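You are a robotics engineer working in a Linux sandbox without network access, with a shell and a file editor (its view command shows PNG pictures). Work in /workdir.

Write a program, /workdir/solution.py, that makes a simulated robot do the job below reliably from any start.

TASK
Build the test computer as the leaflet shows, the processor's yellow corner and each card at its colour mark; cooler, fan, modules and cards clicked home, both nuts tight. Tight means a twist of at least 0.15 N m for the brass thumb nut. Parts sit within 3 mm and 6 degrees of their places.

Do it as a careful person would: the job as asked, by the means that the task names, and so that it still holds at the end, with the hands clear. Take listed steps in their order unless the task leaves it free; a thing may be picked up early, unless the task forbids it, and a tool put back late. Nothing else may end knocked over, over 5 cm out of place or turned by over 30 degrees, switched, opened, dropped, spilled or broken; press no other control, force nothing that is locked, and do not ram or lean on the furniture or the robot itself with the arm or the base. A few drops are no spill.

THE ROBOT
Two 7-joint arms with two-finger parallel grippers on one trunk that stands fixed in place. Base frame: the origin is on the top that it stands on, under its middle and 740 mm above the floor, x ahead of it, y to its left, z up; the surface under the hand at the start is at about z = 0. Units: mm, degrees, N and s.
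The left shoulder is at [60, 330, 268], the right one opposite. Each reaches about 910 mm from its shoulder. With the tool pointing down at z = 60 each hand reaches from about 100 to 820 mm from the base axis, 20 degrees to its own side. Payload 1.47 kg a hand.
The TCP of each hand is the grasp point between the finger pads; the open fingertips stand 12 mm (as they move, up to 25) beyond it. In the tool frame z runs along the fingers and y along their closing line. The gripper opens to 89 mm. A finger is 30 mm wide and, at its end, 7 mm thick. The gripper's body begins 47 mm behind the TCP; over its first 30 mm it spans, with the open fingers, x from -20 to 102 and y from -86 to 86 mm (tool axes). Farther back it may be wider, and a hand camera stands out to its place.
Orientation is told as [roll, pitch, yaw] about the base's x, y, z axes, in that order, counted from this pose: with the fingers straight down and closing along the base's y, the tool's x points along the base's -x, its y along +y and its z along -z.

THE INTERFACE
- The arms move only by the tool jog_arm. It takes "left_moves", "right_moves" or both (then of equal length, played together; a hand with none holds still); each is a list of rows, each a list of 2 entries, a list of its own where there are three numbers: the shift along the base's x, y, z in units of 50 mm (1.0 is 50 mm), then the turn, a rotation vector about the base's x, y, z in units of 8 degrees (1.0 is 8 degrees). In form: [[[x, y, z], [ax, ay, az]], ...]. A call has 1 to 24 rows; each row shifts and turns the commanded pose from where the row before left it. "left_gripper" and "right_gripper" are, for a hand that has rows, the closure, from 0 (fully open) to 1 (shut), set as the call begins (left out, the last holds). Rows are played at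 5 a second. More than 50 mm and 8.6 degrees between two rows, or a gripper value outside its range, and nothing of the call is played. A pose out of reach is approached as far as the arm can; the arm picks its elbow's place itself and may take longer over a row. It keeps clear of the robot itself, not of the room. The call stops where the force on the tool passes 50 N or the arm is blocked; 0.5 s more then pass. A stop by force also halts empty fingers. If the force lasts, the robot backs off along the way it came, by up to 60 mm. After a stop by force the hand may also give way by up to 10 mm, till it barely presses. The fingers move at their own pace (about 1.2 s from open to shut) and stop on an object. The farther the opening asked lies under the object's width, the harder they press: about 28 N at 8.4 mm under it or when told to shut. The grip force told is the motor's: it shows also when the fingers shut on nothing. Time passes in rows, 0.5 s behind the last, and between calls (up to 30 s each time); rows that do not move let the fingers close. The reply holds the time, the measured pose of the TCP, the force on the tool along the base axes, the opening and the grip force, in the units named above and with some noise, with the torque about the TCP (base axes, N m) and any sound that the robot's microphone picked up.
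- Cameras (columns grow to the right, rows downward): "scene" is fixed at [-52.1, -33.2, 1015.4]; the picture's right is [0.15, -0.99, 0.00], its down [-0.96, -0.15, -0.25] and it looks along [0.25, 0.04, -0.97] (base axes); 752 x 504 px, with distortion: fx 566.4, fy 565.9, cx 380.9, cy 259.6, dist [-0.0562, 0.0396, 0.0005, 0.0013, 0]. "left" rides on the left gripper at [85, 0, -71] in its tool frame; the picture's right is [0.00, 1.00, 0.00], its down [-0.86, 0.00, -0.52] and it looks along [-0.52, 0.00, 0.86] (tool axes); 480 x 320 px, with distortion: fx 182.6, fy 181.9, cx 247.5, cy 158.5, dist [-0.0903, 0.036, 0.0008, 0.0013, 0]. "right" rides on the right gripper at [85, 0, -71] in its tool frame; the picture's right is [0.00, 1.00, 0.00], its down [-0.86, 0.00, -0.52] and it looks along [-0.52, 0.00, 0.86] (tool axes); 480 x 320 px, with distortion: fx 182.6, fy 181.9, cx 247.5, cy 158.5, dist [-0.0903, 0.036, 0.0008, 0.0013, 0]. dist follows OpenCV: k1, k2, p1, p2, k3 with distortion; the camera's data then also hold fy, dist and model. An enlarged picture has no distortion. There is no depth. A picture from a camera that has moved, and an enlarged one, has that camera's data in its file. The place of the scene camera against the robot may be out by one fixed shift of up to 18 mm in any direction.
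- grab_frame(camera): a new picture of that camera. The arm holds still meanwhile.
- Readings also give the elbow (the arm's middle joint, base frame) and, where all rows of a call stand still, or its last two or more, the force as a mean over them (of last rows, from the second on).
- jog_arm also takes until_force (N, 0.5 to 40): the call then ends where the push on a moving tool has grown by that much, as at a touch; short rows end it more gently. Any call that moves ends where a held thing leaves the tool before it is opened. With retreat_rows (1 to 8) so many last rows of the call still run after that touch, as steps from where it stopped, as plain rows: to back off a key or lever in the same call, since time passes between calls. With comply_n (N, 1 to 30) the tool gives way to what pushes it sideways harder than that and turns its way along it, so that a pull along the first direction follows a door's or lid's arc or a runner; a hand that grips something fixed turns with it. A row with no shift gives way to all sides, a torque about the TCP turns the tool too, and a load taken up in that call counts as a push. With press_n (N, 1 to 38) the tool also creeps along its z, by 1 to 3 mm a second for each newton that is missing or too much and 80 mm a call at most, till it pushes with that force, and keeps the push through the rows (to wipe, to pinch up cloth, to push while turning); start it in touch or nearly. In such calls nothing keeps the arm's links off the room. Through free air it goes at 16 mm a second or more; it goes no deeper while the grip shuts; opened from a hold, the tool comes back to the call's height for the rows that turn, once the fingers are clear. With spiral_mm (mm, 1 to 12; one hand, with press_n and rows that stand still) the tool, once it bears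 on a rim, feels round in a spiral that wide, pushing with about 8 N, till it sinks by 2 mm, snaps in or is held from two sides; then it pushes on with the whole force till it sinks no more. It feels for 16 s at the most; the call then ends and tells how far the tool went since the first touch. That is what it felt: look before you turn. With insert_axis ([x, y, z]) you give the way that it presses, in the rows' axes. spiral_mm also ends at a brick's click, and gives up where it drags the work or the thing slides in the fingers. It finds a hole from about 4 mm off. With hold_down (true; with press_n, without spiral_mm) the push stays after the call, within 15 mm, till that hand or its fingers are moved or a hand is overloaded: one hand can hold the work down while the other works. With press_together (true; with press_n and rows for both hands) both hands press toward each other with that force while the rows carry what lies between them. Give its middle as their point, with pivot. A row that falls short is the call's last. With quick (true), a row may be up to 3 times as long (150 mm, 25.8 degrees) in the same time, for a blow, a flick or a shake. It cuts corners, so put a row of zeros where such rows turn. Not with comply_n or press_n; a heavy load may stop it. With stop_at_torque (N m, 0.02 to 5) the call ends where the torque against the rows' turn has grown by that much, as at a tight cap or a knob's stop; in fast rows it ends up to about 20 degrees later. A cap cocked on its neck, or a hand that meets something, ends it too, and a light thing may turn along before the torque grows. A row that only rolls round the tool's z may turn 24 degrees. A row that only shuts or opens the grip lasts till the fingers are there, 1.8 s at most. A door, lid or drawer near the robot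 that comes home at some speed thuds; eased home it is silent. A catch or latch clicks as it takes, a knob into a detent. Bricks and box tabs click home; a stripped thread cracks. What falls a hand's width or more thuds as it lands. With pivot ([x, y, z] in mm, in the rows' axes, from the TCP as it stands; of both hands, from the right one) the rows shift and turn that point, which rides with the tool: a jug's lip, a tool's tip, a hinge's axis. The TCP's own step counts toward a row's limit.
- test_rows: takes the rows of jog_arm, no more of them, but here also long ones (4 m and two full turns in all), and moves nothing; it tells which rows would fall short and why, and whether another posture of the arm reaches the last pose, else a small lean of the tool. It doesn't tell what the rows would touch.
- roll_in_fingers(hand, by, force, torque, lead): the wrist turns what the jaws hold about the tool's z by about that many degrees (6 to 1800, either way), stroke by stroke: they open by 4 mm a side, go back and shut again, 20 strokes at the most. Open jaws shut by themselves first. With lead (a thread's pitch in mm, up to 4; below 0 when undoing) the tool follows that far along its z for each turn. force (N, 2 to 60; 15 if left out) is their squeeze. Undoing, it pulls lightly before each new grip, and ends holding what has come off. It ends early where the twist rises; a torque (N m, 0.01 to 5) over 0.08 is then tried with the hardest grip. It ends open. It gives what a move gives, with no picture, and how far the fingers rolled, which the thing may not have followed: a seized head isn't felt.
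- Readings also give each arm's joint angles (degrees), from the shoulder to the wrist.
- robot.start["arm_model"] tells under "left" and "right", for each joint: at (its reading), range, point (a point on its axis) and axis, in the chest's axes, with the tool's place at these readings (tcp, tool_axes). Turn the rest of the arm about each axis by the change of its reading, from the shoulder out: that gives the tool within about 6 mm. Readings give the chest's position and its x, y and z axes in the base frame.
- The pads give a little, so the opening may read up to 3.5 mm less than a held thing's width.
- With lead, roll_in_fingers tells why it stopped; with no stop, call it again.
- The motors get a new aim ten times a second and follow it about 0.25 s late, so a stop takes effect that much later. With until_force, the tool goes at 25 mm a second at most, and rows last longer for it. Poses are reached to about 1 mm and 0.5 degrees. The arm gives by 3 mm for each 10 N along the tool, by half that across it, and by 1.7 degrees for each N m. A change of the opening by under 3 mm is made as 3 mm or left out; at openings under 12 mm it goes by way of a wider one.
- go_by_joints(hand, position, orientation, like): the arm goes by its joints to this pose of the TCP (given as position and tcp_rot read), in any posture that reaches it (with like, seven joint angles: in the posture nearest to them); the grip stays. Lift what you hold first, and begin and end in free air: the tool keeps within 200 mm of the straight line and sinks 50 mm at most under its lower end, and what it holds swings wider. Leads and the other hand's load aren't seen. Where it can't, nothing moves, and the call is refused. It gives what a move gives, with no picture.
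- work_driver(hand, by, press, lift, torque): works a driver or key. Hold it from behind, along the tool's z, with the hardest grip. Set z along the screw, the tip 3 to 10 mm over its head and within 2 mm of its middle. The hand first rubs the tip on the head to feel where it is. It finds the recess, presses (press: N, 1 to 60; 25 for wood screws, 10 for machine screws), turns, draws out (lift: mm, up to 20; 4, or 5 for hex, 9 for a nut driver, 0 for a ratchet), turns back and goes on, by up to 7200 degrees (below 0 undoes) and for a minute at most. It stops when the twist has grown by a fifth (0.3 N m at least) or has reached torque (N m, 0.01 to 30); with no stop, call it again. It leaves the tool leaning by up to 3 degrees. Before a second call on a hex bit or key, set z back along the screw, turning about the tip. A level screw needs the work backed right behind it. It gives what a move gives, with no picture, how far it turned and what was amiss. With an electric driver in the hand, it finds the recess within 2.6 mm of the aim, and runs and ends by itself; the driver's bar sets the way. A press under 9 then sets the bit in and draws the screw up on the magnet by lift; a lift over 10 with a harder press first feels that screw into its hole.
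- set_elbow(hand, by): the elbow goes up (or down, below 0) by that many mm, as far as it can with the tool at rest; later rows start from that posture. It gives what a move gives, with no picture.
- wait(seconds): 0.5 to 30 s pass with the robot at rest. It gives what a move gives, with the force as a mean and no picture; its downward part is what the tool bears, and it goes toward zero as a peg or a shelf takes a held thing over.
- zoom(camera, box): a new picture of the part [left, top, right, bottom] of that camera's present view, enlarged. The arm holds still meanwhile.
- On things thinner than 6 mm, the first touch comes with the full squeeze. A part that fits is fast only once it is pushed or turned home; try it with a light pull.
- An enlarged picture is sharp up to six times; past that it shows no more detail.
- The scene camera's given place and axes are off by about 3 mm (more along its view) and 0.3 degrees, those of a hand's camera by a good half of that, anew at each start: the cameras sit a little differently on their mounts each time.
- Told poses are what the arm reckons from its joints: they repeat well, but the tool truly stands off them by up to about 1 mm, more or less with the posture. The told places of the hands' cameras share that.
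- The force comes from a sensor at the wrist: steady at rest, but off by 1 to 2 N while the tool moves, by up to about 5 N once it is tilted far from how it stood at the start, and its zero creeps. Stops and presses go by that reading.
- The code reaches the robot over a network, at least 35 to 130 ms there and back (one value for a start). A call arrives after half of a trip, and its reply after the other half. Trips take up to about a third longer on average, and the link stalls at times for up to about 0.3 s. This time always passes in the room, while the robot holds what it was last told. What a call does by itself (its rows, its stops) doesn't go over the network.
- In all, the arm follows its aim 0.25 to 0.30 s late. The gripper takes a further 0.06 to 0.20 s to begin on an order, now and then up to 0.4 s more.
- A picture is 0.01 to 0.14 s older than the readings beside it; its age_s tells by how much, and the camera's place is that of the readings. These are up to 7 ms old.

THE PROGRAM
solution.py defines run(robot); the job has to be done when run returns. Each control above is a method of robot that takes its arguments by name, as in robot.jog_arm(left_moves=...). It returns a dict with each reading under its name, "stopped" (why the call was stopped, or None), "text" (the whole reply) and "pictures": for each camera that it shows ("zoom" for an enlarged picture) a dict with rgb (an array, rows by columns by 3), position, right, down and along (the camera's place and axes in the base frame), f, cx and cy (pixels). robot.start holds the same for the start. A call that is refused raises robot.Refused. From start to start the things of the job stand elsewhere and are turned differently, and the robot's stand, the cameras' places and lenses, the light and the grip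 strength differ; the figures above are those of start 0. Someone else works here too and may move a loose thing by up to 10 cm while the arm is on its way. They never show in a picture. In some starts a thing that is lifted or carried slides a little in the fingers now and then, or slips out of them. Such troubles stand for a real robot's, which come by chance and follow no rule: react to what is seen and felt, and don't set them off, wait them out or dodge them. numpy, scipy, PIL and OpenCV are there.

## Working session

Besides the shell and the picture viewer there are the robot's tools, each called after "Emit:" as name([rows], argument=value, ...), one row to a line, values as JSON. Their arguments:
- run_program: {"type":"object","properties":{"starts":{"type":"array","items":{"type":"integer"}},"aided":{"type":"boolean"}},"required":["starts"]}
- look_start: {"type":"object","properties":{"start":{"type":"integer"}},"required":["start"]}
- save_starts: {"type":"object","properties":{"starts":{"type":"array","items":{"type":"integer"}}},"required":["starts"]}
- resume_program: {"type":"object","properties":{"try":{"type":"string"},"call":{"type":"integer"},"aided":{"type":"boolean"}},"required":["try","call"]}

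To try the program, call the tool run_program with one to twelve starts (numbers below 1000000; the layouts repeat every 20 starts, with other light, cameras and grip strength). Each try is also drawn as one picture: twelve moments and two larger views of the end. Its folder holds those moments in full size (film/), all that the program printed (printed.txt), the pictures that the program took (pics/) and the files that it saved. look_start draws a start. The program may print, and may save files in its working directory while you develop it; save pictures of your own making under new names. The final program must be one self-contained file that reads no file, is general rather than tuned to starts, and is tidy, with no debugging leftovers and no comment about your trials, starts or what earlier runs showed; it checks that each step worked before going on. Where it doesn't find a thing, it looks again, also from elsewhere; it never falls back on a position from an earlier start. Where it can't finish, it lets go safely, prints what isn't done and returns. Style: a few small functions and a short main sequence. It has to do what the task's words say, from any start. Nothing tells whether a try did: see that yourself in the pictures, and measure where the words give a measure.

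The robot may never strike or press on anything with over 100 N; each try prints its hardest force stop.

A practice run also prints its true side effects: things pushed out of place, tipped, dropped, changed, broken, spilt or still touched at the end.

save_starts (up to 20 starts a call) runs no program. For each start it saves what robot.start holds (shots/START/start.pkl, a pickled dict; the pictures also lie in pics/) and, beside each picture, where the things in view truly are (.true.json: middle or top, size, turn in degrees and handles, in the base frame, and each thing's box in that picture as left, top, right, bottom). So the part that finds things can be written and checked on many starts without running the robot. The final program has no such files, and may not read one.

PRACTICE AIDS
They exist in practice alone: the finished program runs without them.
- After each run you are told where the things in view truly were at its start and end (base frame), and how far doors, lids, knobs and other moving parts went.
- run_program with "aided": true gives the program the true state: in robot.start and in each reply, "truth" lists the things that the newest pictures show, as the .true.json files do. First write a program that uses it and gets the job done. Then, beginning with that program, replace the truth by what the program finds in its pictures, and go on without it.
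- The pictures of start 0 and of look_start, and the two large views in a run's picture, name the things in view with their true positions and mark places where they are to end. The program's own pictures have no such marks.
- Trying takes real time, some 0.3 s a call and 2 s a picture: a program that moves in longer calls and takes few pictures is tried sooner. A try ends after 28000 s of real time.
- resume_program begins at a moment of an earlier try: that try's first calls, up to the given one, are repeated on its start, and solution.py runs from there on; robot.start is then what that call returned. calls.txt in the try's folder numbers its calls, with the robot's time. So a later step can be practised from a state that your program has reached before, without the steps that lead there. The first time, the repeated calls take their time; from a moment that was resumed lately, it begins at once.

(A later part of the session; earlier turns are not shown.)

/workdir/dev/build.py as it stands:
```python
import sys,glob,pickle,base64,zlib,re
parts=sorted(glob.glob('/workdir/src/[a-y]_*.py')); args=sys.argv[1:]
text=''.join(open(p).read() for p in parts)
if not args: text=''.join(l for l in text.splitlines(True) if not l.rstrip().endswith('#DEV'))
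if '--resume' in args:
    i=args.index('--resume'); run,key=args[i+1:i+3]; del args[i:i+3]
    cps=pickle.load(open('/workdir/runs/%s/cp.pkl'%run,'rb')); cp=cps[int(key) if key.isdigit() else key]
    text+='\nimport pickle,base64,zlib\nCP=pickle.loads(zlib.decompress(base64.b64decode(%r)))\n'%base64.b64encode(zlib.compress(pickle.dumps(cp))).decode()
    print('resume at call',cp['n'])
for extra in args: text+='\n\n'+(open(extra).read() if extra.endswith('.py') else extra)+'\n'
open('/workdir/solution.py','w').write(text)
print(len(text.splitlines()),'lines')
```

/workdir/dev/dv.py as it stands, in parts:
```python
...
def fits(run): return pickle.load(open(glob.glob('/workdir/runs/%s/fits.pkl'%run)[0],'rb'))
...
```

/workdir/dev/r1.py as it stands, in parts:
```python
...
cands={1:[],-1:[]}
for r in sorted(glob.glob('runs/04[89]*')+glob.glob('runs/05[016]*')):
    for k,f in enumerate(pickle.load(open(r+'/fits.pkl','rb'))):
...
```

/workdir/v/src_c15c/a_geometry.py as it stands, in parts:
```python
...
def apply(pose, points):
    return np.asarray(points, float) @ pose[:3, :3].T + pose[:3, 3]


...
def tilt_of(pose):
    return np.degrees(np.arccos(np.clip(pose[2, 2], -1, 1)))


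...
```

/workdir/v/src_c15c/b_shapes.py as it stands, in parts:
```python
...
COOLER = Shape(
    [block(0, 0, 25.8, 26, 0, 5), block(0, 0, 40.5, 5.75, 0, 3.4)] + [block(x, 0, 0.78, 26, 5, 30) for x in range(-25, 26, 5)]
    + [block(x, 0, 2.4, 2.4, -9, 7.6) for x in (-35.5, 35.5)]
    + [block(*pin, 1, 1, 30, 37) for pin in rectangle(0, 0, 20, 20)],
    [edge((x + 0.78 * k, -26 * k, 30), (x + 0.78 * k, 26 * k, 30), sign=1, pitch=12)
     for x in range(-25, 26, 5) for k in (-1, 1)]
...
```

```bash
cd /workdir; export PYTHONPATH=$PYTHONPATH:dev; cp -r src v/src_c16a; python3 dev/build.py && python3 -c "import solution" && cp solution.py v/sol_c16a.py; cat dev/r5.py; cat dev/g3.py; cat dev/log.py; cat dev/x7.py
```

```text
1967 lines
from dv import *
import multiprocessing as mp
IDX={'MEMORY':4,'CARD':6,'REGULATOR':3,'COOLER':1,'FAN':2,'PROCESSOR':0,'BAR':9,'NUT':10}
def job(a):
    run,k=a; run=glob.glob('runs/%s*'%run)[0][5:]; f=fits(run)[k]; cps=pickle.load(open('runs/%s/cp.pkl'%run,'rb'))
    key=max((c['n'],str(kk),kk) for kk,c in cps.items() if not str(kk).startswith('wide') and c['n']<=f['n'])[2] if any(not str(kk).startswith('wide') and c['n']<=f['n'] for kk,c in cps.items()) else next(kk for kk in cps if not str(kk).startswith('wide'))
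    room=room_at(run,key); sh=shape_of(f['name'])
    same=[p for p in room.parts if p.shape is sh]
    part=next((p for p in same if not any(np.allclose(p.pose,s[0],atol=3) for s in f['solids'])),same[0])
    room.solids=lambda *w: f['solids']; views=[viewof(d) for d in f['views']]
    part.set(NOWHERE,None)
    if len(views)>1 and '--prior' in sys.argv: part.set(f['pose'],None)
    t=time.time(); w,pose=recognise(room,part,views,f['place']); t=time.time()-t
    im=draw(views[0],[(sh,pose)],1.5,f['solids'])[:, 90:630].copy()
    cv2.putText(im,'%s %d: %.2f t%.0f (old %.2f t%.0f) %.0fs'%(run[-3:],k,w,tilt_of(pose),f['share'],tilt_of(f['pose']),t),(3,20),0,.6,(255,255,0),2)
    return cv2.resize(im,None,fx=.75,fy=.75,interpolation=cv2.INTER_AREA),(run[-3:],k,round(w,2),round(tilt_of(pose)),apply(pose,sh.middle).round(1).tolist())
if __name__=='__main__':
    jobs=[(s.split(':')[0],int(k)) for s in sys.argv[1:] if ':' in s for k in s.split(':')[1].split(',')]
    with mp.Pool(2) as p: R=p.map(job,jobs,1)
    for r in R: print(*r[1])
    montage([r[0] for r in R],4,'v/a.png')
from dv import *
ims=[]
for spec in sys.argv[1:]:
    run,names=spec.split(':'); F=fits(run+'*')
    for name in names.split(','):
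      for k,f in enumerate(F):
        if name=='rec' and 'place' in f or f['name']==name or name==str(k):
            for d in f['views']:
                v=viewof(d); im=draw(v,[(shape_of(f['name']),f['pose'])],2,f['solids'])
                cv2.putText(im,'%s %d %s %.2f t%.0f'%(run[-3:],k,f['name'],f['share'],tilt_of(f['pose'])),(3,20),0,.7,(255,255,0),2); ims.append(im)
if len(ims)>4: ims=[cv2.resize(im,None,fx=2/3,fy=2/3,interpolation=cv2.INTER_AREA) for im in ims]
montage(ims[:12],2 if len(ims)<=4 else 3,'v/a.png')
import pickle as _pk, time as _tm, traceback as _tb
np.set_printoptions(precision=2,suppress=True,linewidth=170)
_STD=('stops so far','clock','left_','right_','chest','head pan','left joints allow','right joints allow')
class Log:
    def __init__(s,robot): s._r=robot; s.start=robot.start; s.Refused=robot.Refused; s.n=0; s.truth=robot.start.get('truth')
    def __getattr__(s,name):
        def call(**k):
            t=_tm.time()
            try: r=getattr(s._r,name)(**k); c=_G['time'].setdefault(name,[0,0]); c[0]+=1; c[1]+=_tm.time()-t
            except s._r.Refused as e: print('  REFUSED',name,e); raise
            s.n+=1; _G['n']=s.n
            if r.get('truth'): s.truth=_G['truth']=r['truth']
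            side=k.get('hand') or ('left' if 'left_moves' in k else 'right' if 'right_moves' in k else None)
            if side:
                extra=[l for l in r['text'].split('\n') if l and not l.startswith(_STD)]
                o={a:b for a,b in k.items() if not a.endswith('_moves') and a not in('hand','position','orientation','like','insert_axis')}
                o={a.split('_')[-1]:(round(b,2) if isinstance(b,float) else b) for a,b in o.items()}
                print('  #%d %.0fs %s %s %s p%s r%s F%s g%.1f/%.0f %s %s'%(s.n,r['clock'],name[:3],side[0],o or '',r[side+'_position'],r[side+'_tcp_rot'],r[side+'_contact_force'],r[side+'_finger_gap'],r[side+'_grasp_force'],[round(x) for x in r[side+'_joint angles']] if name[0]!='j' else '',' | '.join(extra)[:400]))
            return r
        return call
_G={'time':{},'n':0,'fits':[],'cp':{}}
_NAMES={id(v):k for k,v in globals().items() if isinstance(v,Shape)}
def _keep(v):
    if not hasattr(v,'_d'): v._d=dict(rgb=v.rgb.astype(np.uint8),f=v.f,cx=v.centre[0],cy=v.centre[1],camera=v.camera,hand=v.hand,grey=v.grey)
    return v._d
_fit=fit
def fit(shape,views,guess,solids):
    pose,share,_=r=_fit(shape,views,guess,solids)
    if _G.get('quiet'): return r
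    D=inv(guess.pivot)@pose@inv(guess.pose)@guess.pivot; name=_NAMES.get(id(shape),'?')
    print('  fit#%d'%len(_G['fits']),name,'%.2f'%share,np.r_[D[:3,3],turn_between(np.eye(4),D)])
    _G['fits'].append(dict(name=name,n=_G['n'],prior=guess.pose,pivot=guess.pivot,pose=pose,share=share,doubt=guess.doubt,solids=solids,views=[_keep(v) for v in views]))
    return r
def _quiet(f,label):
    def g(*a):
        q=_G.get('quiet'); _G['quiet']=True; t=_tm.process_time()
        try: r=f(*a)
        finally: _G['quiet']=q
        label(a,r,_tm.process_time()-t); return r
    return g
def _rec(a,m,t):
    room,part,views,place=a[:4]; w,pose=m
    print('  rec#%d'%len(_G['fits']),_NAMES[id(part.shape)],'%.2f'%w,'x%d'%len(views),apply(pose,part.shape.middle).round(),'tilt %.0f'%tilt_of(pose))
    _G['fits'].append(dict(name=_NAMES[id(part.shape)],n=_G['n'],place=place,pose=pose,share=w,solids=room.solids(part),views=[_keep(v) for v in views],truth=_G.get('truth')))
recognise=_quiet(recognise,_rec)
def _save(): _pk.dump(_G['fits'],open('fits.pkl','wb')); _pk.dump(_G['cp'],open('cp.pkl','wb'))
def _slim(start): return {k:({s:{a:b for a,b in p.items() if a!='rgb'} for s,p in v.items()} if k=='pictures' else v) for k,v in start.items()}
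def checkpoint(room,key):
    nodes=room.things+room.arms
    plain=lambda o:{k:v for k,v in vars(o).items() if isinstance(v,(np.ndarray,bool,int,float,tuple))}
    _G['cp'][key]=_pk.loads(_pk.dumps(dict(n=_G['n'],start=_G['start'],nodes=[plain(o) for o in nodes],bases=[None if t.base is None else nodes.index(t.base) for t in room.things],room={'leaflet':room.leaflet,'marks':room.marks},calibrated=[a.mount is not a.told_mount for a in room.arms],key=key)))
def make_room(robot):
    if 'CP' not in globals():
        _G['start']=_slim(robot.start); return Room(robot),False
    now=robot.start; robot.start=_G['start']=CP['start']; room=Room(robot); robot.start=now; nodes=room.things+room.arms
    for o,d in zip(nodes,CP['nodes']): vars(o).update(d)
    for t,b in zip(room.things,CP['bases']): t.base=None if b is None else nodes[b]
    for a in room.arms: a.read(now)
    vars(room).update(CP['room']); robot.n=_G['n']=CP['n']
    return room,True

def note(*a): print('  *',*[np.round(x,2) if isinstance(x,float) else x for x in a])
LAYOUTS={0: (233.0, 53.0), 1: (226.0, 115.0), 2: (333.0, 66.0), 3: (267.0, 17.0), 4: (232.0, 54.0), 5: (292.0, 73.0), 6: (206.0, 74.0), 7: (199.0, 128.0), 8: (194.0, 29.0), 9: (241.0, -71.0), 10: (301.0, 25.0), 11: (343.0, 6.0), 12: (196.0, 111.0), 13: (245.0, 77.0), 14: (330.0, 65.0), 15: (306.0, 13.0), 16: (331.0, 23.0), 17: (227.0, 46.0), 18: (264.0, 16.0), 19: (303.0, 21.0)}
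def note(*a): print('  *',*[np.round(x,2) if isinstance(x,float) else x for x in a])
_install,_survey,_overlook,_rise,_travel=install,survey,overlook,Arm.rise,Arm.travel
def survey(room):
    _survey(room); k='s%d'%_G['n']; checkpoint(room,k); note('surveyed',k,[p.name for p in room.parts if not p.found])
def overlook(room):
    w=_overlook(room); _G['cp']['wide%d'%_G['n']]={a.side:_keep(v) for a,v in w.items()}; return w
def install(room,part):
    k=room.parts.index(part)
    if _G.get('k')!=k:
        _G['k']=k; print('==',k,part.name,'call',_G['n']); checkpoint(room,k if k not in _G['cp'] else 'p%d'%_G['n'])
    _install(room,part)
def _drop(arm,how):
    part=arm.load(); k=part and arm.room.parts.index(part); D=globals().get('DROP',{})
    if D.get(k,'')[:1]==how and part.ready:
        spec=D.pop(k); note('DROP',spec); return float(spec[1:] or 0)
def _let(arm):
    arm.grip(arm.gap+14); arm.call('wait',seconds=1); arm.grip(0); raise Trouble('dropped on purpose')
def rise(arm):
    h=_drop(arm,'l')
    if h: arm.jog(raised(arm.aim,h),10); arm.jog(frame((3,3,0))@arm.aim); _let(arm)
    _rise(arm)
def travel(arm,posture,goal):
    f=_drop(arm,'t') if arm.load() and (not arm.load().kind.is_board or abs(arm.aim[2,3]-290)<1) else None
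    if f:
        p=arm.joints+(posture-arm.joints)*f; pose=arm.chain.tools(p[None])[0]; _travel(arm,p,pose); _let(arm)
    _travel(arm,posture,goal)
Arm.rise,Arm.travel=rise,travel
def run(robot):
    global DROP
    if 'PLANS' in globals():
        c=[t['centre'] for t in robot.start['truth'] if 'chassis' in t['name']]
        DROP=PLANS.get(min(LAYOUTS,key=lambda l:np.linalg.norm(np.subtract(LAYOUTS[l],c[0][:2]))),{}) if c else {}
    robot=Log(robot); t0=_tm.time(); left=[]
    try:
        room,resumed=make_room(robot); print('== - start call',_G['n'])
        todo=[p for k,p in enumerate(room.parts) if not p.done and k not in globals().get('SKIP',()) and k<=globals().get('LAST',99)]
        if 'PLANS' in globals():
            todo=[p for k,p in enumerate(room.parts) if k in DROP]
            for name in KINDS:
                if not persist(room,[p for p in todo if p.name==name]):
                    finish(room)
                    if name=='cooler': break
        else: all(persist(room,[p for p in todo if p.name==name]) for name in KINDS)
        left=[room.parts.index(p) for p in todo if not p.done]; finish(room)
    except Exception: _tb.print_exc(); left.append('crash')
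    _save(); print('RESULT',left or 'built','real %.0f cpu %.0f'%(_tm.time()-t0,_tm.process_time()),*['%s %d/%.0f'%(k[:3],*v) for k,v in _G['time'].items()],' '*1700+'.')
```

```bash
cd /workdir; export PYTHONPATH=$PYTHONPATH:dev; python3 dev/g3.py 051_start169:82,123 051_start160:96,140; grep -l "rec#.*COOLER" runs/*/printed.txt | head -40
```

```text
runs/036_start42/printed.txt
runs/042_start40/printed.txt
runs/042_start44/printed.txt
runs/043_start40/printed.txt
runs/043_start44/printed.txt
runs/048_start62/printed.txt
runs/048_start63/printed.txt
runs/048_start64/printed.txt
runs/049_start120/printed.txt
runs/050_start140/printed.txt
runs/050_start142/printed.txt
runs/050_start144/printed.txt
runs/051_start160/printed.txt
runs/051_start161/printed.txt
runs/051_start162/printed.txt
runs/051_start164/printed.txt
runs/051_start166/printed.txt
runs/051_start169/printed.txt
runs/055_start142/printed.txt
runs/055_start62/printed.txt
runs/056_start162/printed.txt
runs/057_start162/printed.txt
runs/057_start164/printed.txt
runs/058_start220/printed.txt
runs/058_start222/printed.txt
```

View /workdir/v/a.png

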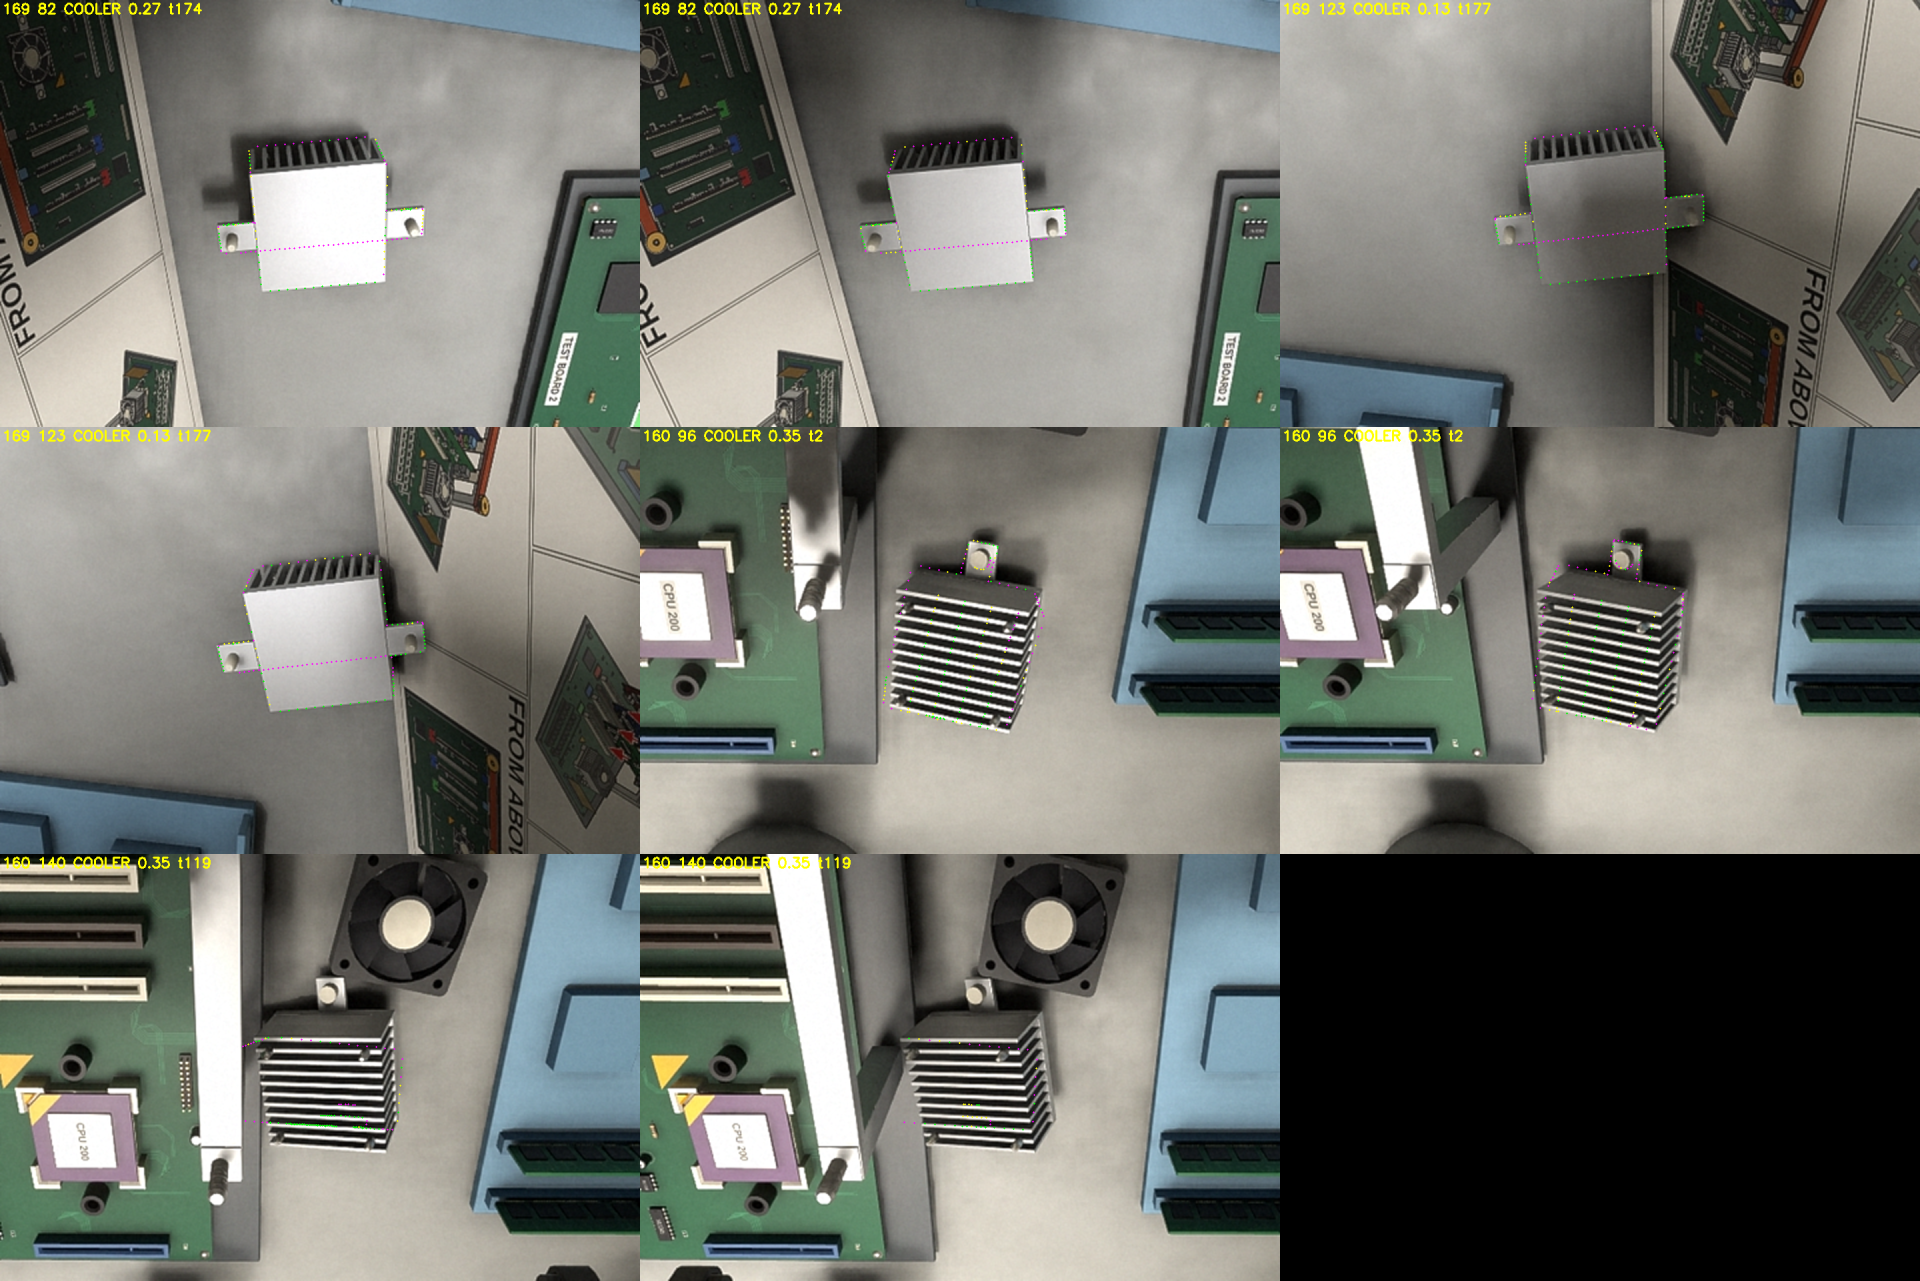

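```bash
cd /workdir; export PYTHONPATH=$PYTHONPATH:dev; cat dev/dv.py; cat dev/bench.py; cat > /tmp/q.py <<'E'
from dv import *
for d in sorted(glob.glob('runs/05[0-8]*')+glob.glob('runs/04[89]*')):
    try: F=fits(d[5:])
    except Exception as e: continue
    for k,f in enumerate(F):
        if f['name']=='COOLER' and 'place' in f:
            t=[t for t in (f.get('truth') or []) if 'cooler' in t['name']]
            m=apply(f['pose'],COOLER.middle)
            if t and np.linalg.norm(np.subtract(t[0]['centre'][:2],f['place'][:2]))<50:
                print(d[5:],k,len(f['views']),'%.2f'%f['share'],'t%.0f'%tilt_of(f['pose']),m.round(),{a:b for a,b in t[0].items() if a not in('name','box')})
E
python3 /tmp/q.py | cut -c1-260
```

```text
import sys,glob,pickle,time,json
sys.path[:0]=['/workdir']
exec(''.join(open(p).read() for p in sorted(glob.glob('/workdir/src/[a-z]_*.py'))))
from tools import montage
np.set_printoptions(precision=2,suppress=True,linewidth=170)
def camof(p):
    C=frame(p['position']); C[:3,:3]=np.c_[p['right'],p['down'],p['along']]; return C
def delta(A,B):
    D=inv(A)@B; return np.r_[D[:3,3],turn_between(np.eye(4),D)]
def draw(v,items,scale=2,solids=[]):
    im=cv2.resize(v.rgb.astype(np.uint8),None,fx=scale,fy=scale,interpolation=cv2.INTER_CUBIC)
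    for shape,pose in items:
        P,n,s=v.edges(shape,pose,solids)
        if not len(P): continue
        u=v.project(apply(pose,P)); m,f=v.nearest_edges(u,n,s,1.5)
        for a,mm,ff in zip(u,m,f):
            cv2.circle(im,tuple(np.round((a+.5)*scale-.5).astype(int).tolist()),1,(0,255,0) if ff and abs(mm)<.5 else (255,255,0) if ff and abs(mm)<1 else (255,0,255),-1)
    return im
def shape_of(n): return globals()[n]
def guess_of(f): return Guess(f['prior'],f['pivot'],f['doubt'])
def viewof(d): return View(d,d['camera'],d['hand'],d.get('grey',np.median(d['rgb'],(0,1))))
def fits(run): return pickle.load(open(glob.glob('/workdir/runs/%s/fits.pkl'%run)[0],'rb'))
class _R:
    class Refused(Exception): pass
def room_at(run,key):
    CP=pickle.load(open('/workdir/runs/%s/cp.pkl'%run,'rb'))[key]
    r=_R(); r.start=CP['start']; room=Room(r); nodes=room.things+room.arms
    for o,d in zip(nodes,CP['nodes']): vars(o).update(d)
    for t,b in zip(room.things,CP['bases']): t.base=None if b is None else nodes[b]
    vars(room).update(CP['room']); return room
def data(run): return pickle.load(open('/workdir/runs/%s/data.pkl'%run,'rb'))
NAMES={'processor':'processor','cooler':'processor cooler','fan':'cooler fan','regulator':'regulator module','memory module':'memory module','card':'card','clamp bar':'clamp bar','nut':'brass thumb nut','chassis':'test computer chassis','chip holder':'chip holder','card holder':'card holder'}
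EXTRA={5:[dict(name='brass thumb nut',centre=[166,-312,11],yaw=140,tilt=90)]}
def truth_of(layout):
    T={}
    for f in glob.glob('/workdir/shots/%d/pics/*.true.json'%layout):
        d=json.load(open(f)); d=d if isinstance(d,list) else d.get('things',d)
        for t in d: T[(t['name'],tuple(t['centre']))]=t
    return list(T.values())
import os,dv
for x in os.environ.get("EXP","").split(): exec(open("dev/%s.py"%x).read(),vars(dv))
from dv import *
from multiprocessing import Pool
B=pickle.load(open(os.environ.get('B','dev/bench.pkl'),'rb'))
class R:
    def __init__(s,b): s.b=b
    def solids(s,*a): return s.b['solids']
class P:
    def __init__(s,b): s.shape=shape_of(b['name'])
def one(b):
    cv2.setNumThreads(1); t=time.time(); V=[viewof(d) for d in b['views']]; m=recognise(R(b),P(b),V,b['place'])
    return m,time.time()-t
if __name__=='__main__':
    if len(sys.argv)>1: B=[b for b in B if any(a in b['name']+' '+b['tag'] for a in sys.argv[1:])]
    with Pool(2) as p: M=p.map(one,B,1)
    ims=[]; rows={}
    for b,((w,pose),t) in zip(B,M):
        sh=shape_of(b['name']); v=viewof(b['views'][0]); s='%.2f'%w
        if b['centre'] is None: rows.setdefault('NEG',[]).append(b['name'][:3]+' '+s); bad=False
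        else:
            e=np.linalg.norm(v.project(apply(pose,sh.middle))-v.project(b['centre']))/v.f*np.linalg.norm(b['centre']-v.eye); dt=tilt_of(pose)-b['tilt']
            bad=e>6 or abs(dt)>12
            rows.setdefault(b['name']+(' near' if len(b['views'])>1 else ''),[]).append(('[BAD %s t%.0f/%s e%.0f %s]'%(b['tag'],tilt_of(pose),b['tilt'],e,s)) if bad else '%s(%s%+.0f)'%(s,b['tilt'],dt))
        if bad or os.environ.get('ALL') and b['centre'] is not None:
            z=2; u=(v.project(b['place'])*z).round().astype(int)
            ims.append(cv2.copyMakeBorder(draw(v,[(sh,pose)],z,b['solids']),200,200,200,200,0)[u[1]:u[1]+400,u[0]:u[0]+400].copy())
    for k,r in rows.items(): print(k,' '.join(r))
    print('time',np.mean([t for m,t in M]))
    if ims: montage(ims[:12],4,'v/a.png')
048_start62 38 1 0.27 t1 [ 313. -101.   26.] {'centre': [312.0, -102.0, 23.0], 'size': [82.0, 52.0, 46.0], 'yaw': -22.0, 'tilt': 0, 'foot_top_z': [0.0, 46.0]}
048_start62 41 1 0.23 t17 [319. -90.  26.] {'centre': [312.0, -102.0, 23.0], 'size': [82.0, 52.0, 46.0], 'yaw': -22.0, 'tilt': 0, 'foot_top_z': [0.0, 46.0]}
048_start62 75 2 0.16 t0 [ 311. -101.   23.] {'centre': [312.0, -102.0, 23.0], 'size': [82.0, 52.0, 46.0], 'yaw': -22.0, 'tilt': 0, 'foot_top_z': [0.0, 46.0]}
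048_start63 66 1 0.41 t0 [ 408. -209.   33.] {'centre': [409.0, -208.0, 35.0], 'size': [82.0, 52.0, 46.0], 'yaw': -90.0, 'tilt': 0, 'foot_top_z': [12.0, 58.0]}
048_start63 67 2 0.28 t1 [ 407. -208.   35.] {'centre': [409.0, -208.0, 35.0], 'size': [82.0, 52.0, 46.0], 'yaw': -90.0, 'tilt': 0, 'foot_top_z': [12.0, 58.0]}
048_start64 38 1 0.26 t15 [ 402. -145.   30.] {'centre': [400.0, -144.0, 28.0], 'size': [82.0, 52.0, 46.0], 'yaw': -78.0, 'tilt': 15, 'foot_top_z': [-6.0, 61.0]}
048_start64 40 1 0.19 t25 [ 403. -146.   31.] {'centre': [400.0, -144.0, 28.0], 'size': [82.0, 52.0, 46.0], 'yaw': -78.0, 'tilt': 15, 'foot_top_z': [-6.0, 61.0]}
048_start64 58 2 0.31 t15 [ 399. -143.   28.] {'centre': [400.0, -144.0, 28.0], 'size': [82.0, 52.0, 46.0], 'yaw': -78.0, 'tilt': 15, 'foot_top_z': [-6.0, 61.0]}
049_start120 41 1 0.14 t5 [ 167. -111.   47.] {'centre': [152.0, -102.0, 23.0], 'size': [82.0, 52.0, 46.0], 'yaw': 177.0, 'tilt': 0, 'foot_top_z': [0.0, 46.0]}
049_start120 44 1 0.10 t176 [156. -97.  28.] {'centre': [152.0, -102.0, 23.0], 'size': [82.0, 52.0, 46.0], 'yaw': 177.0, 'tilt': 0, 'foot_top_z': [0.0, 46.0]}
049_start120 62 2 0.12 t1 [ 161. -102.   24.] {'centre': [152.0, -102.0, 23.0], 'size': [82.0, 52.0, 46.0], 'yaw': 177.0, 'tilt': 0, 'foot_top_z': [0.0, 46.0]}
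050_start140 42 1 0.42 t65 [ 164. -115.   52.] {'centre': [152.0, -102.0, 23.0], 'size': [82.0, 52.0, 46.0], 'yaw': 177.0, 'tilt': 0, 'foot_top_z': [0.0, 46.0]}
050_start140 54 2 0.38 t1 [ 155. -101.   23.] {'centre': [152.0, -102.0, 23.0], 'size': [82.0, 52.0, 46.0], 'yaw': 177.0, 'tilt': 0, 'foot_top_z': [0.0, 46.0]}
050_start140 81 1 0.48 t0 [ 402. -391.   25.] {'centre': [399.0, -392.0, 23.0], 'size': [82.0, 52.0, 46.0], 'yaw': 90.0, 'tilt': 0, 'foot_top_z': [0.0, 46.0]}
050_start140 82 2 0.37 t0 [ 401. -391.   23.] {'centre': [399.0, -392.0, 23.0], 'size': [82.0, 52.0, 46.0], 'yaw': 90.0, 'tilt': 0, 'foot_top_z': [0.0, 46.0]}
050_start142 39 1 0.41 t3 [ 315. -103.   28.] {'centre': [312.0, -102.0, 23.0], 'size': [82.0, 52.0, 46.0], 'yaw': -22.0, 'tilt': 0, 'foot_top_z': [0.0, 46.0]}
050_start142 58 2 0.37 t0 [ 311. -103.   23.] {'centre': [312.0, -102.0, 23.0], 'size': [82.0, 52.0, 46.0], 'yaw': -22.0, 'tilt': 0, 'foot_top_z': [0.0, 46.0]}
050_start144 39 1 0.36 t11 [ 401. -148.   39.] {'centre': [400.0, -144.0, 28.0], 'size': [82.0, 52.0, 46.0], 'yaw': -78.0, 'tilt': 15, 'foot_top_z': [-6.0, 61.0]}
050_start144 52 2 0.40 t13 [ 400. -144.   28.] {'centre': [400.0, -144.0, 28.0], 'size': [82.0, 52.0, 46.0], 'yaw': -78.0, 'tilt': 15, 'foot_top_z': [-6.0, 61.0]}
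051_start160 44 1 0.45 t72 [ 161. -107.   47.] {'centre': [152.0, -102.0, 23.0], 'size': [82.0, 52.0, 46.0], 'yaw': 177.0, 'tilt': 0, 'foot_top_z': [0.0, 46.0]}
051_start160 75 2 0.25 t90 [145. -96.  43.] {'centre': [152.0, -102.0, 23.0], 'size': [82.0, 52.0, 46.0], 'yaw': 177.0, 'tilt': 0, 'foot_top_z': [0.0, 46.0]}
051_start160 76 2 0.30 t5 [ 152. -100.   24.] {'centre': [152.0, -102.0, 23.0], 'size': [82.0, 52.0, 46.0], 'yaw': 177.0, 'tilt': 0, 'foot_top_z': [0.0, 46.0]}
051_start160 92 1 0.23 t5 [171. -93.  34.] {'centre': [158.0, -89.0, 22.0], 'size': [82.0, 52.0, 46.0], 'yaw': 177.0, 'tilt': 20, 'foot_top_z': [-8.0, 53.0]}
051_start160 93 1 0.28 t5 [164. -89.  30.] {'centre': [158.0, -89.0, 22.0], 'size': [82.0, 52.0, 46.0], 'yaw': 177.0, 'tilt': 20, 'foot_top_z': [-8.0, 53.0]}
051_start160 95 1 0.24 t108 [157. -77.  43.] {'centre': [158.0, -89.0, 22.0], 'size': [82.0, 52.0, 46.0], 'yaw': 177.0, 'tilt': 20, 'foot_top_z': [-8.0, 53.0]}
051_start160 96 2 0.35 t2 [157. -87.  21.] {'centre': [158.0, -89.0, 22.0], 'size': [82.0, 52.0, 46.0], 'yaw': 177.0, 'tilt': 20, 'foot_top_z': [-8.0, 53.0]}
051_start160 97 2 0.35 t6 [157. -87.  21.] {'centre': [158.0, -89.0, 22.0], 'size': [82.0, 52.0, 46.0], 'yaw': 177.0, 'tilt': 20, 'foot_top_z': [-8.0, 53.0]}
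051_start160 113 1 0.21 t5 [170. -92.  34.] {'centre': [158.0, -89.0, 22.0], 'size': [82.0, 52.0, 46.0], 'yaw': 177.0, 'tilt': 20, 'foot_top_z': [-8.0, 53.0]}
051_start160 114 1 0.25 t114 [171. -98.  42.] {'centre': [158.0, -89.0, 22.0], 'size': [82.0, 52.0, 46.0], 'yaw': 177.0, 'tilt': 20, 'foot_top_z': [-8.0, 53.0]}
051_start160 116 1 0.28 t109 [168. -73.  46.] {'centre': [158.0, -89.0, 22.0], 'size': [82.0, 52.0, 46.0], 'yaw': 177.0, 'tilt': 20, 'foot_top_z': [-8.0, 53.0]}
051_start160 117 2 0.25 t110 [174. -75.  57.] {'centre': [158.0, -89.0, 22.0], 'size': [82.0, 52.0, 46.0], 'yaw': 177.0, 'tilt': 20, 'foot_top_z': [-8.0, 53.0]}
051_start160 118 2 0.20 t7 [173. -86.  38.] {'centre': [158.0, -89.0, 22.0], 'size': [82.0, 52.0, 46.0], 'yaw': 177.0, 'tilt': 20, 'foot_top_z': [-8.0, 53.0]}
051_start160 134 1 0.24 t21 [ 176. -107.   49.] {'centre': [158.0, -89.0, 22.0], 'size': [82.0, 52.0, 46.0], 'yaw': 177.0, 'tilt': 20, 'foot_top_z': [-8.0, 53.0]}
051_start160 135 1 0.25 t114 [ 168. -101.   45.] {'centre': [158.0, -89.0, 22.0], 'size': [82.0, 52.0, 46.0], 'yaw': 177.0, 'tilt': 20, 'foot_top_z': [-8.0, 53.0]}
051_start160 136 1 0.27 t107 [172. -74.  46.] {'centre': [158.0, -89.0, 22.0], 'size': [82.0, 52.0, 46.0], 'yaw': 177.0, 'tilt': 20, 'foot_top_z': [-8.0, 53.0]}
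051_start160 138 2 0.25 t7 [171. -87.  37.] {'centre': [158.0, -89.0, 22.0], 'size': [82.0, 52.0, 46.0], 'yaw': 177.0, 'tilt': 20, 'foot_top_z': [-8.0, 53.0]}
051_start160 139 2 0.24 t6 [170. -87.  35.] {'centre': [158.0, -89.0, 22.0], 'size': [82.0, 52.0, 46.0], 'yaw': 177.0, 'tilt': 20, 'foot_top_z': [-8.0, 53.0]}
051_start160 140 2 0.35 t119 [209. -72.  43.] {'centre': [205.0, -82.0, 22.0], 'size': [82.0, 52.0, 46.0], 'yaw': -172.0, 'tilt': 20, 'foot_top_z': [-8.0, 53.0]}
051_start160 141 2 0.29 t119 [211. -74.  46.] {'centre': [205.0, -82.0, 22.0], 'size': [82.0, 52.0, 46.0], 'yaw': -172.0, 'tilt': 20, 'foot_top_z': [-8.0, 53.0]}
051_start160 142 2 0.21 t5 [222. -80.  31.] {'centre': [205.0, -82.0, 22.0], 'size': [82.0, 52.0, 46.0], 'yaw': -172.0, 'tilt': 20, 'foot_top_z': [-8.0, 53.0]}
051_start160 143 2 0.16 t174 [223. -78.  32.] {'centre': [205.0, -82.0, 22.0], 'size': [82.0, 52.0, 46.0], 'yaw': -172.0, 'tilt': 20, 'foot_top_z': [-8.0, 53.0]}
051_start160 158 1 0.25 t7 [221. -89.  43.] {'centre': [205.0, -82.0, 22.0], 'size': [82.0, 52.0, 46.0], 'yaw': -172.0, 'tilt': 20, 'foot_top_z': [-8.0, 53.0]}
051_start160 159 1 0.28 t168 [210. -83.  29.] {'centre': [205.0, -82.0, 22.0], 'size': [82.0, 52.0, 46.0], 'yaw': -172.0, 'tilt': 20, 'foot_top_z': [-8.0, 53.0]}
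051_start160 161 1 0.06 t173 [222. -55.  30.] {'centre': [205.0, -82.0, 22.0], 'size': [82.0, 52.0, 46.0], 'yaw': -172.0, 'tilt': 20, 'foot_top_z': [-8.0, 53.0]}
051_start160 162 2 0.21 t77 [207. -78.  47.] {'centre': [205.0, -82.0, 22.0], 'size': [82.0, 52.0, 46.0], 'yaw': -172.0, 'tilt': 20, 'foot_top_z': [-8.0, 53.0]}
051_start160 163 2 0.20 t77 [206. -79.  47.] {'centre': [205.0, -82.0, 22.0], 'size': [82.0, 52.0, 46.0], 'yaw': -172.0, 'tilt': 20, 'foot_top_z': [-8.0, 53.0]}
051_start160 180 1 0.29 t7 [216. -84.  32.] {'centre': [205.0, -82.0, 22.0], 'size': [82.0, 52.0, 46.0], 'yaw': -172.0, 'tilt': 20, 'foot_top_z': [-8.0, 53.0]}
051_start160 181 1 0.28 t169 [210. -83.  30.] {'centre': [205.0, -82.0, 22.0], 'size': [82.0, 52.0, 46.0], 'yaw': -172.0, 'tilt': 20, 'foot_top_z': [-8.0, 53.0]}
051_start160 182 1 0.06 t176 [212. -80.  24.] {'centre': [205.0, -82.0, 22.0], 'size': [82.0, 52.0, 46.0], 'yaw': -172.0, 'tilt': 20, 'foot_top_z': [-8.0, 53.0]}
051_start160 183 2 0.23 t163 [204. -81.  23.] {'centre': [205.0, -82.0, 22.0], 'size': [82.0, 52.0, 46.0], 'yaw': -172.0, 'tilt': 20, 'foot_top_z': [-8.0, 53.0]}
051_start160 184 2 0.26 t169 [205. -80.  19.] {'centre': [205.0, -82.0, 22.0], 'size': [82.0, 52.0, 46.0], 'yaw': -172.0, 'tilt': 20, 'foot_top_z': [-8.0, 53.0]}
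051_start160 185 2 0.31 t117 [207. -72.  30.] {'centre': [205.0, -82.0, 22.0], 'size': [82.0, 52.0, 46.0], 'yaw': -172.0, 'tilt': 20, 'foot_top_z': [-8.0, 53.0]}
051_start160 186 2 0.35 t118 [204. -72.  30.] {'centre': [205.0, -82.0, 22.0], 'size': [82.0, 52.0, 46.0], 'yaw': -172.0, 'tilt': 20, 'foot_top_z': [-8.0, 53.0]}
051_start160 187 2 0.32 t161 [205. -81.  20.] {'centre': [205.0, -82.0, 22.0], 'size': [82.0, 52.0, 46.0], 'yaw': -172.0, 'tilt': 20, 'foot_top_z': [-8.0, 53.0]}
051_start160 188 2 0.32 t159 [205. -81.  20.] {'centre': [205.0, -82.0, 22.0], 'size': [82.0, 52.0, 46.0], 'yaw': -172.0, 'tilt': 20, 'foot_top_z': [-8.0, 53.0]}
051_start160 189 2 0.13 t95 [213. -79.  32.] {'centre': [214.0, -83.0, 22.0], 'size': [82.0, 52.0, 46.0], 'yaw': -175.0, 'tilt': 20, 'foot_top_z': [-8.0, 53.0]}
051_start160 190 2 0.18 t117 [216. -83.  29.] {'centre': [214.0, -83.0, 22.0], 'size': [82.0, 52.0, 46.0], 'yaw': -175.0, 'tilt': 20, 'foot_top_z': [-8.0, 53.0]}
051_start160 205 1 0.28 t167 [219. -84.  30.] {'centre': [214.0, -83.0, 22.0], 'size': [82.0, 52.0, 46.0], 'yaw': -175.0, 'tilt': 20, 'foot_top_z': [-8.0, 53.0]}
051_start160 206 1 0.11 t24 [222. -39.  37.] {'centre': [214.0, -83.0, 22.0], 'size': [82.0, 52.0, 46.0], 'yaw': -175.0, 'tilt': 20, 'foot_top_z': [-8.0, 53.0]}
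051_start160 207 1 0.30 t113 [226. -93.  39.] {'centre': [214.0, -83.0, 22.0], 'size': [82.0, 52.0, 46.0], 'yaw': -175.0, 'tilt': 20, 'foot_top_z': [-8.0, 53.0]}
051_start160 210 2 0.27 t97 [227. -80.  43.] {'centre': [214.0, -83.0, 22.0], 'size': [82.0, 52.0, 46.0], 'yaw': -175.0, 'tilt': 20, 'foot_top_z': [-8.0, 53.0]}
051_start160 211 2 0.24 t162 [219. -84.  30.] {'centre': [214.0, -83.0, 22.0], 'size': [82.0, 52.0, 46.0], 'yaw': -175.0, 'tilt': 20, 'foot_top_z': [-8.0, 53.0]}
051_start161 87 1 0.42 t1 [ 349. -155.   34.] {'centre': [350.0, -155.0, 35.0], 'size': [82.0, 52.0, 46.0], 'yaw': -95.0, 'tilt': 0, 'foot_top_z': [12.0, 58.0]}
051_start161 88 2 0.48 t1 [ 349. -157.   36.] {'centre': [350.0, -155.0, 35.0], 'size': [82.0, 52.0, 46.0], 'yaw': -95.0, 'tilt': 0, 'foot_top_z': [12.0, 58.0]}
051_start162 39 1 0.41 t0 [ 317. -103.   28.] {'centre': [312.0, -102.0, 23.0], 'size': [82.0, 52.0, 46.0], 'yaw': -22.0, 'tilt': 0, 'foot_top_z': [0.0, 46.0]}
051_start164 39 1 0.36 t15 [ 399. -146.   30.] {'centre': [400.0, -144.0, 28.0], 'size': [82.0, 52.0, 46.0], 'yaw': -78.0, 'tilt': 15, 'foot_top_z': [-6.0, 61.0]}
051_start166 182 1 0.48 t0 [ 352. -174.   34.] {'centre': [353.0, -173.0, 35.0], 'size': [82.0, 52.0, 46.0], 'yaw': -92.0, 'tilt': 0, 'foot_top_z': [12.0, 58.0]}
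051_start166 183 2 0.50 t1 [ 352. -175.   36.] {'centre': [353.0, -173.0, 35.0], 'size': [82.0, 52.0, 46.0], 'yaw': -92.0, 'tilt': 0, 'foot_top_z': [12.0, 58.0]}
051_start169 81 1 0.46 t172 [ 459. -202.   27.] {'centre': [458.0, -200.0, 23.0], 'size': [82.0, 52.0, 46.0], 'yaw': -175.0, 'tilt': 180, 'foot_top_z': [0.0, 46.0]}
051_start169 82 2 0.27 t174 [ 458. -201.   23.] {'centre': [458.0, -200.0, 23.0], 'size': [82.0, 52.0, 46.0], 'yaw': -175.0, 'tilt': 180, 'foot_top_z': [0.0, 46.0]}
051_start169 83 2 0.27 t173 [ 458. -201.   24.] {'centre': [458.0, -200.0, 23.0], 'size': [82.0, 52.0, 46.0], 'yaw': -175.0, 'tilt': 180, 'foot_top_z': [0.0, 46.0]}
051_start169 86 2 0.03 t115 [ 446. -194.   55.] {'centre': [442.0, -195.0, 23.0], 'size': [82.0, 52.0, 46.0], 'yaw': 175.0, 'tilt': 180, 'foot_top_z': [0.0, 46.0]}
051_start169 87 2 0.06 t86 [ 529. -200.   71.] {'centre': [442.0, -195.0, 23.0], 'size': [82.0, 52.0, 46.0], 'yaw': 175.0, 'tilt': 180, 'foot_top_z': [0.0, 46.0]}
051_start169 101 1 0.43 t173 [ 443. -196.   26.] {'centre': [442.0, -195.0, 23.0], 'size': [82.0, 52.0, 46.0], 'yaw': 175.0, 'tilt': 180, 'foot_top_z': [0.0, 46.0]}
051_start169 102 2 0.32 t176 [ 441. -193.   22.] {'centre': [442.0, -195.0, 23.0], 'size': [82.0, 52.0, 46.0], 'yaw': 175.0, 'tilt': 180, 'foot_top_z': [0.0, 46.0]}
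051_start169 103 2 0.30 t180 [ 440. -194.   22.] {'centre': [442.0, -195.0, 23.0], 'size': [82.0, 52.0, 46.0], 'yaw': 175.0, 'tilt': 180, 'foot_top_z': [0.0, 46.0]}
051_start169 122 1 0.35 t173 [ 496. -182.   31.] {'centre': [496.0, -178.0, 23.0], 'size': [82.0, 52.0, 46.0], 'yaw': 7.0, 'tilt': 180, 'foot_top_z': [0.0, 46.0]}
051_start169 123 2 0.13 t177 [ 496. -177.   25.] {'centre': [496.0, -178.0, 23.0], 'size': [82.0, 52.0, 46.0], 'yaw': 7.0, 'tilt': 180, 'foot_top_z': [0.0, 46.0]}
051_start169 124 2 0.13 t179 [ 496. -177.   24.] {'centre': [496.0, -178.0, 23.0], 'size': [82.0, 52.0, 46.0], 'yaw': 7.0, 'tilt': 180, 'foot_top_z': [0.0, 46.0]}
051_start169 143 1 0.35 t174 [ 496. -183.   30.] {'centre': [496.0, -180.0, 23.0], 'size': [82.0, 52.0, 46.0], 'yaw': -172.0, 'tilt': 180, 'foot_top_z': [0.0, 46.0]}
051_start169 144 2 0.15 t179 [ 495. -180.   23.] {'centre': [496.0, -180.0, 23.0], 'size': [82.0, 52.0, 46.0], 'yaw': -172.0, 'tilt': 180, 'foot_top_z': [0.0, 46.0]}
051_start169 145 2 0.15 t178 [ 495. -181.   23.] {'centre': [496.0, -180.0, 23.0], 'size': [82.0, 52.0, 46.0], 'yaw': -172.0, 'tilt': 180, 'foot_top_z': [0.0, 46.0]}
051_start169 177 1 0.37 t174 [ 497. -183.   29.] {'centre': [497.0, -180.0, 23.0], 'size': [82.0, 52.0, 46.0], 'yaw': -173.0, 'tilt': 180, 'foot_top_z': [0.0, 46.0]}
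051_start169 178 2 0.30 t179 [ 496. -180.   22.] {'centre': [497.0, -180.0, 23.0], 'size': [82.0, 52.0, 46.0], 'yaw': -173.0, 'tilt': 180, 'foot_top_z': [0.0, 46.0]}
051_start169 179 2 0.31 t179 [ 496. -180.   22.] {'centre': [497.0, -180.0, 23.0], 'size': [82.0, 52.0, 46.0], 'yaw': -173.0, 'tilt': 180, 'foot_top_z': [0.0, 46.0]}
051_start169 198 1 0.35 t174 [ 497. -187.   34.] {'centre': [497.0, -183.0, 23.0], 'size': [82.0, 52.0, 46.0], 'yaw': 5.0, 'tilt': 180, 'foot_top_z': [0.0, 46.0]}
051_start169 199 2 0.09 t178 [ 495. -182.   24.] {'centre': [497.0, -183.0, 23.0], 'size': [82.0, 52.0, 46.0], 'yaw': 5.0, 'tilt': 180, 'foot_top_z': [0.0, 46.0]}
051_start169 200 2 0.11 t20 [ 547. -248.   35.] {'centre': [497.0, -183.0, 23.0], 'size': [82.0, 52.0, 46.0], 'yaw': 5.0, 'tilt': 180, 'foot_top_z': [0.0, 46.0]}
055_start142 46 1 0.39 t1 [ 315. -102.   27.] {'centre': [312.0, -102.0, 23.0], 'size': [82.0, 52.0, 46.0], 'yaw': -22.0, 'tilt': 0, 'foot_top_z': [0.0, 46.0]}
055_start142 53 2 0.36 t0 [ 312. -103.   24.] {'centre': [312.0, -102.0, 23.0], 'size': [82.0, 52.0, 46.0], 'yaw': -22.0, 'tilt': 0, 'foot_top_z': [0.0, 46.0]}
055_start62 45 1 0.43 t1 [ 313. -100.   25.] {'centre': [312.0, -102.0, 23.0], 'size': [82.0, 52.0, 46.0], 'yaw': -22.0, 'tilt': 0, 'foot_top_z': [0.0, 46.0]}
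055_start62 50 2 0.39 t0 [ 311. -101.   23.] {'centre': [312.0, -102.0, 23.0], 'size': [82.0, 52.0, 46.0], 'yaw': -22.0, 'tilt': 0, 'foot_top_z': [0.0, 46.0]}
056_start162 45 1 0.45 t1 [ 317. -103.   27.] {'centre': [312.0, -102.0, 23.0], 'size': [82.0, 52.0, 46.0], 'yaw': -22.0, 'tilt': 0, 'foot_top_z': [0.0, 46.0]}
057_start162 45 1 0.43 t0 [ 318. -103.   27.] {'centre': [312.0, -102.0, 23.0], 'size': [82.0, 52.0, 46.0], 'yaw': -22.0, 'tilt': 0, 'foot_top_z': [0.0, 46.0]}
057_start164 46 1 0.40 t16 [ 401. -148.   33.] {'centre': [400.0, -144.0, 28.0], 'size': [82.0, 52.0, 46.0], 'yaw': -78.0, 'tilt': 15, 'foot_top_z': [-6.0, 61.0]}
058_start220 48 1 0.48 t63 [ 161. -114.   51.] {'centre': [152.0, -102.0, 23.0], 'size': [82.0, 52.0, 46.0], 'yaw': 177.0, 'tilt': 0, 'foot_top_z': [0.0, 46.0]}
058_start220 62 2 0.54 t1 [ 154. -102.   23.] {'centre': [152.0, -102.0, 23.0], 'size': [82.0, 52.0, 46.0], 'yaw': 177.0, 'tilt': 0, 'foot_top_z': [0.0, 46.0]}
058_start222 45 1 0.40 t0 [ 313. -103.   24.] {'centre': [312.0, -102.0, 23.0], 'size': [82.0, 52.0, 46.0], 'yaw': -22.0, 'tilt': 0, 'foot_top_z': [0.0, 46.0]}
058_start222 62 2 0.34 t0 [ 313. -102.   23.] {'centre': [312.0, -102.0, 23.0], 'size': [82.0, 52.0, 46.0], 'yaw': -22.0, 'tilt': 0, 'foot_top_z': [0.0, 46.0]}
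058_start222 63 2 0.34 t0 [ 313. -102.   23.] {'centre': [312.0, -102.0, 23.0], 'size': [82.0, 52.0, 46.0], 'yaw': -22.0, 'tilt': 0, 'foot_top_z': [0.0, 46.0]}
```

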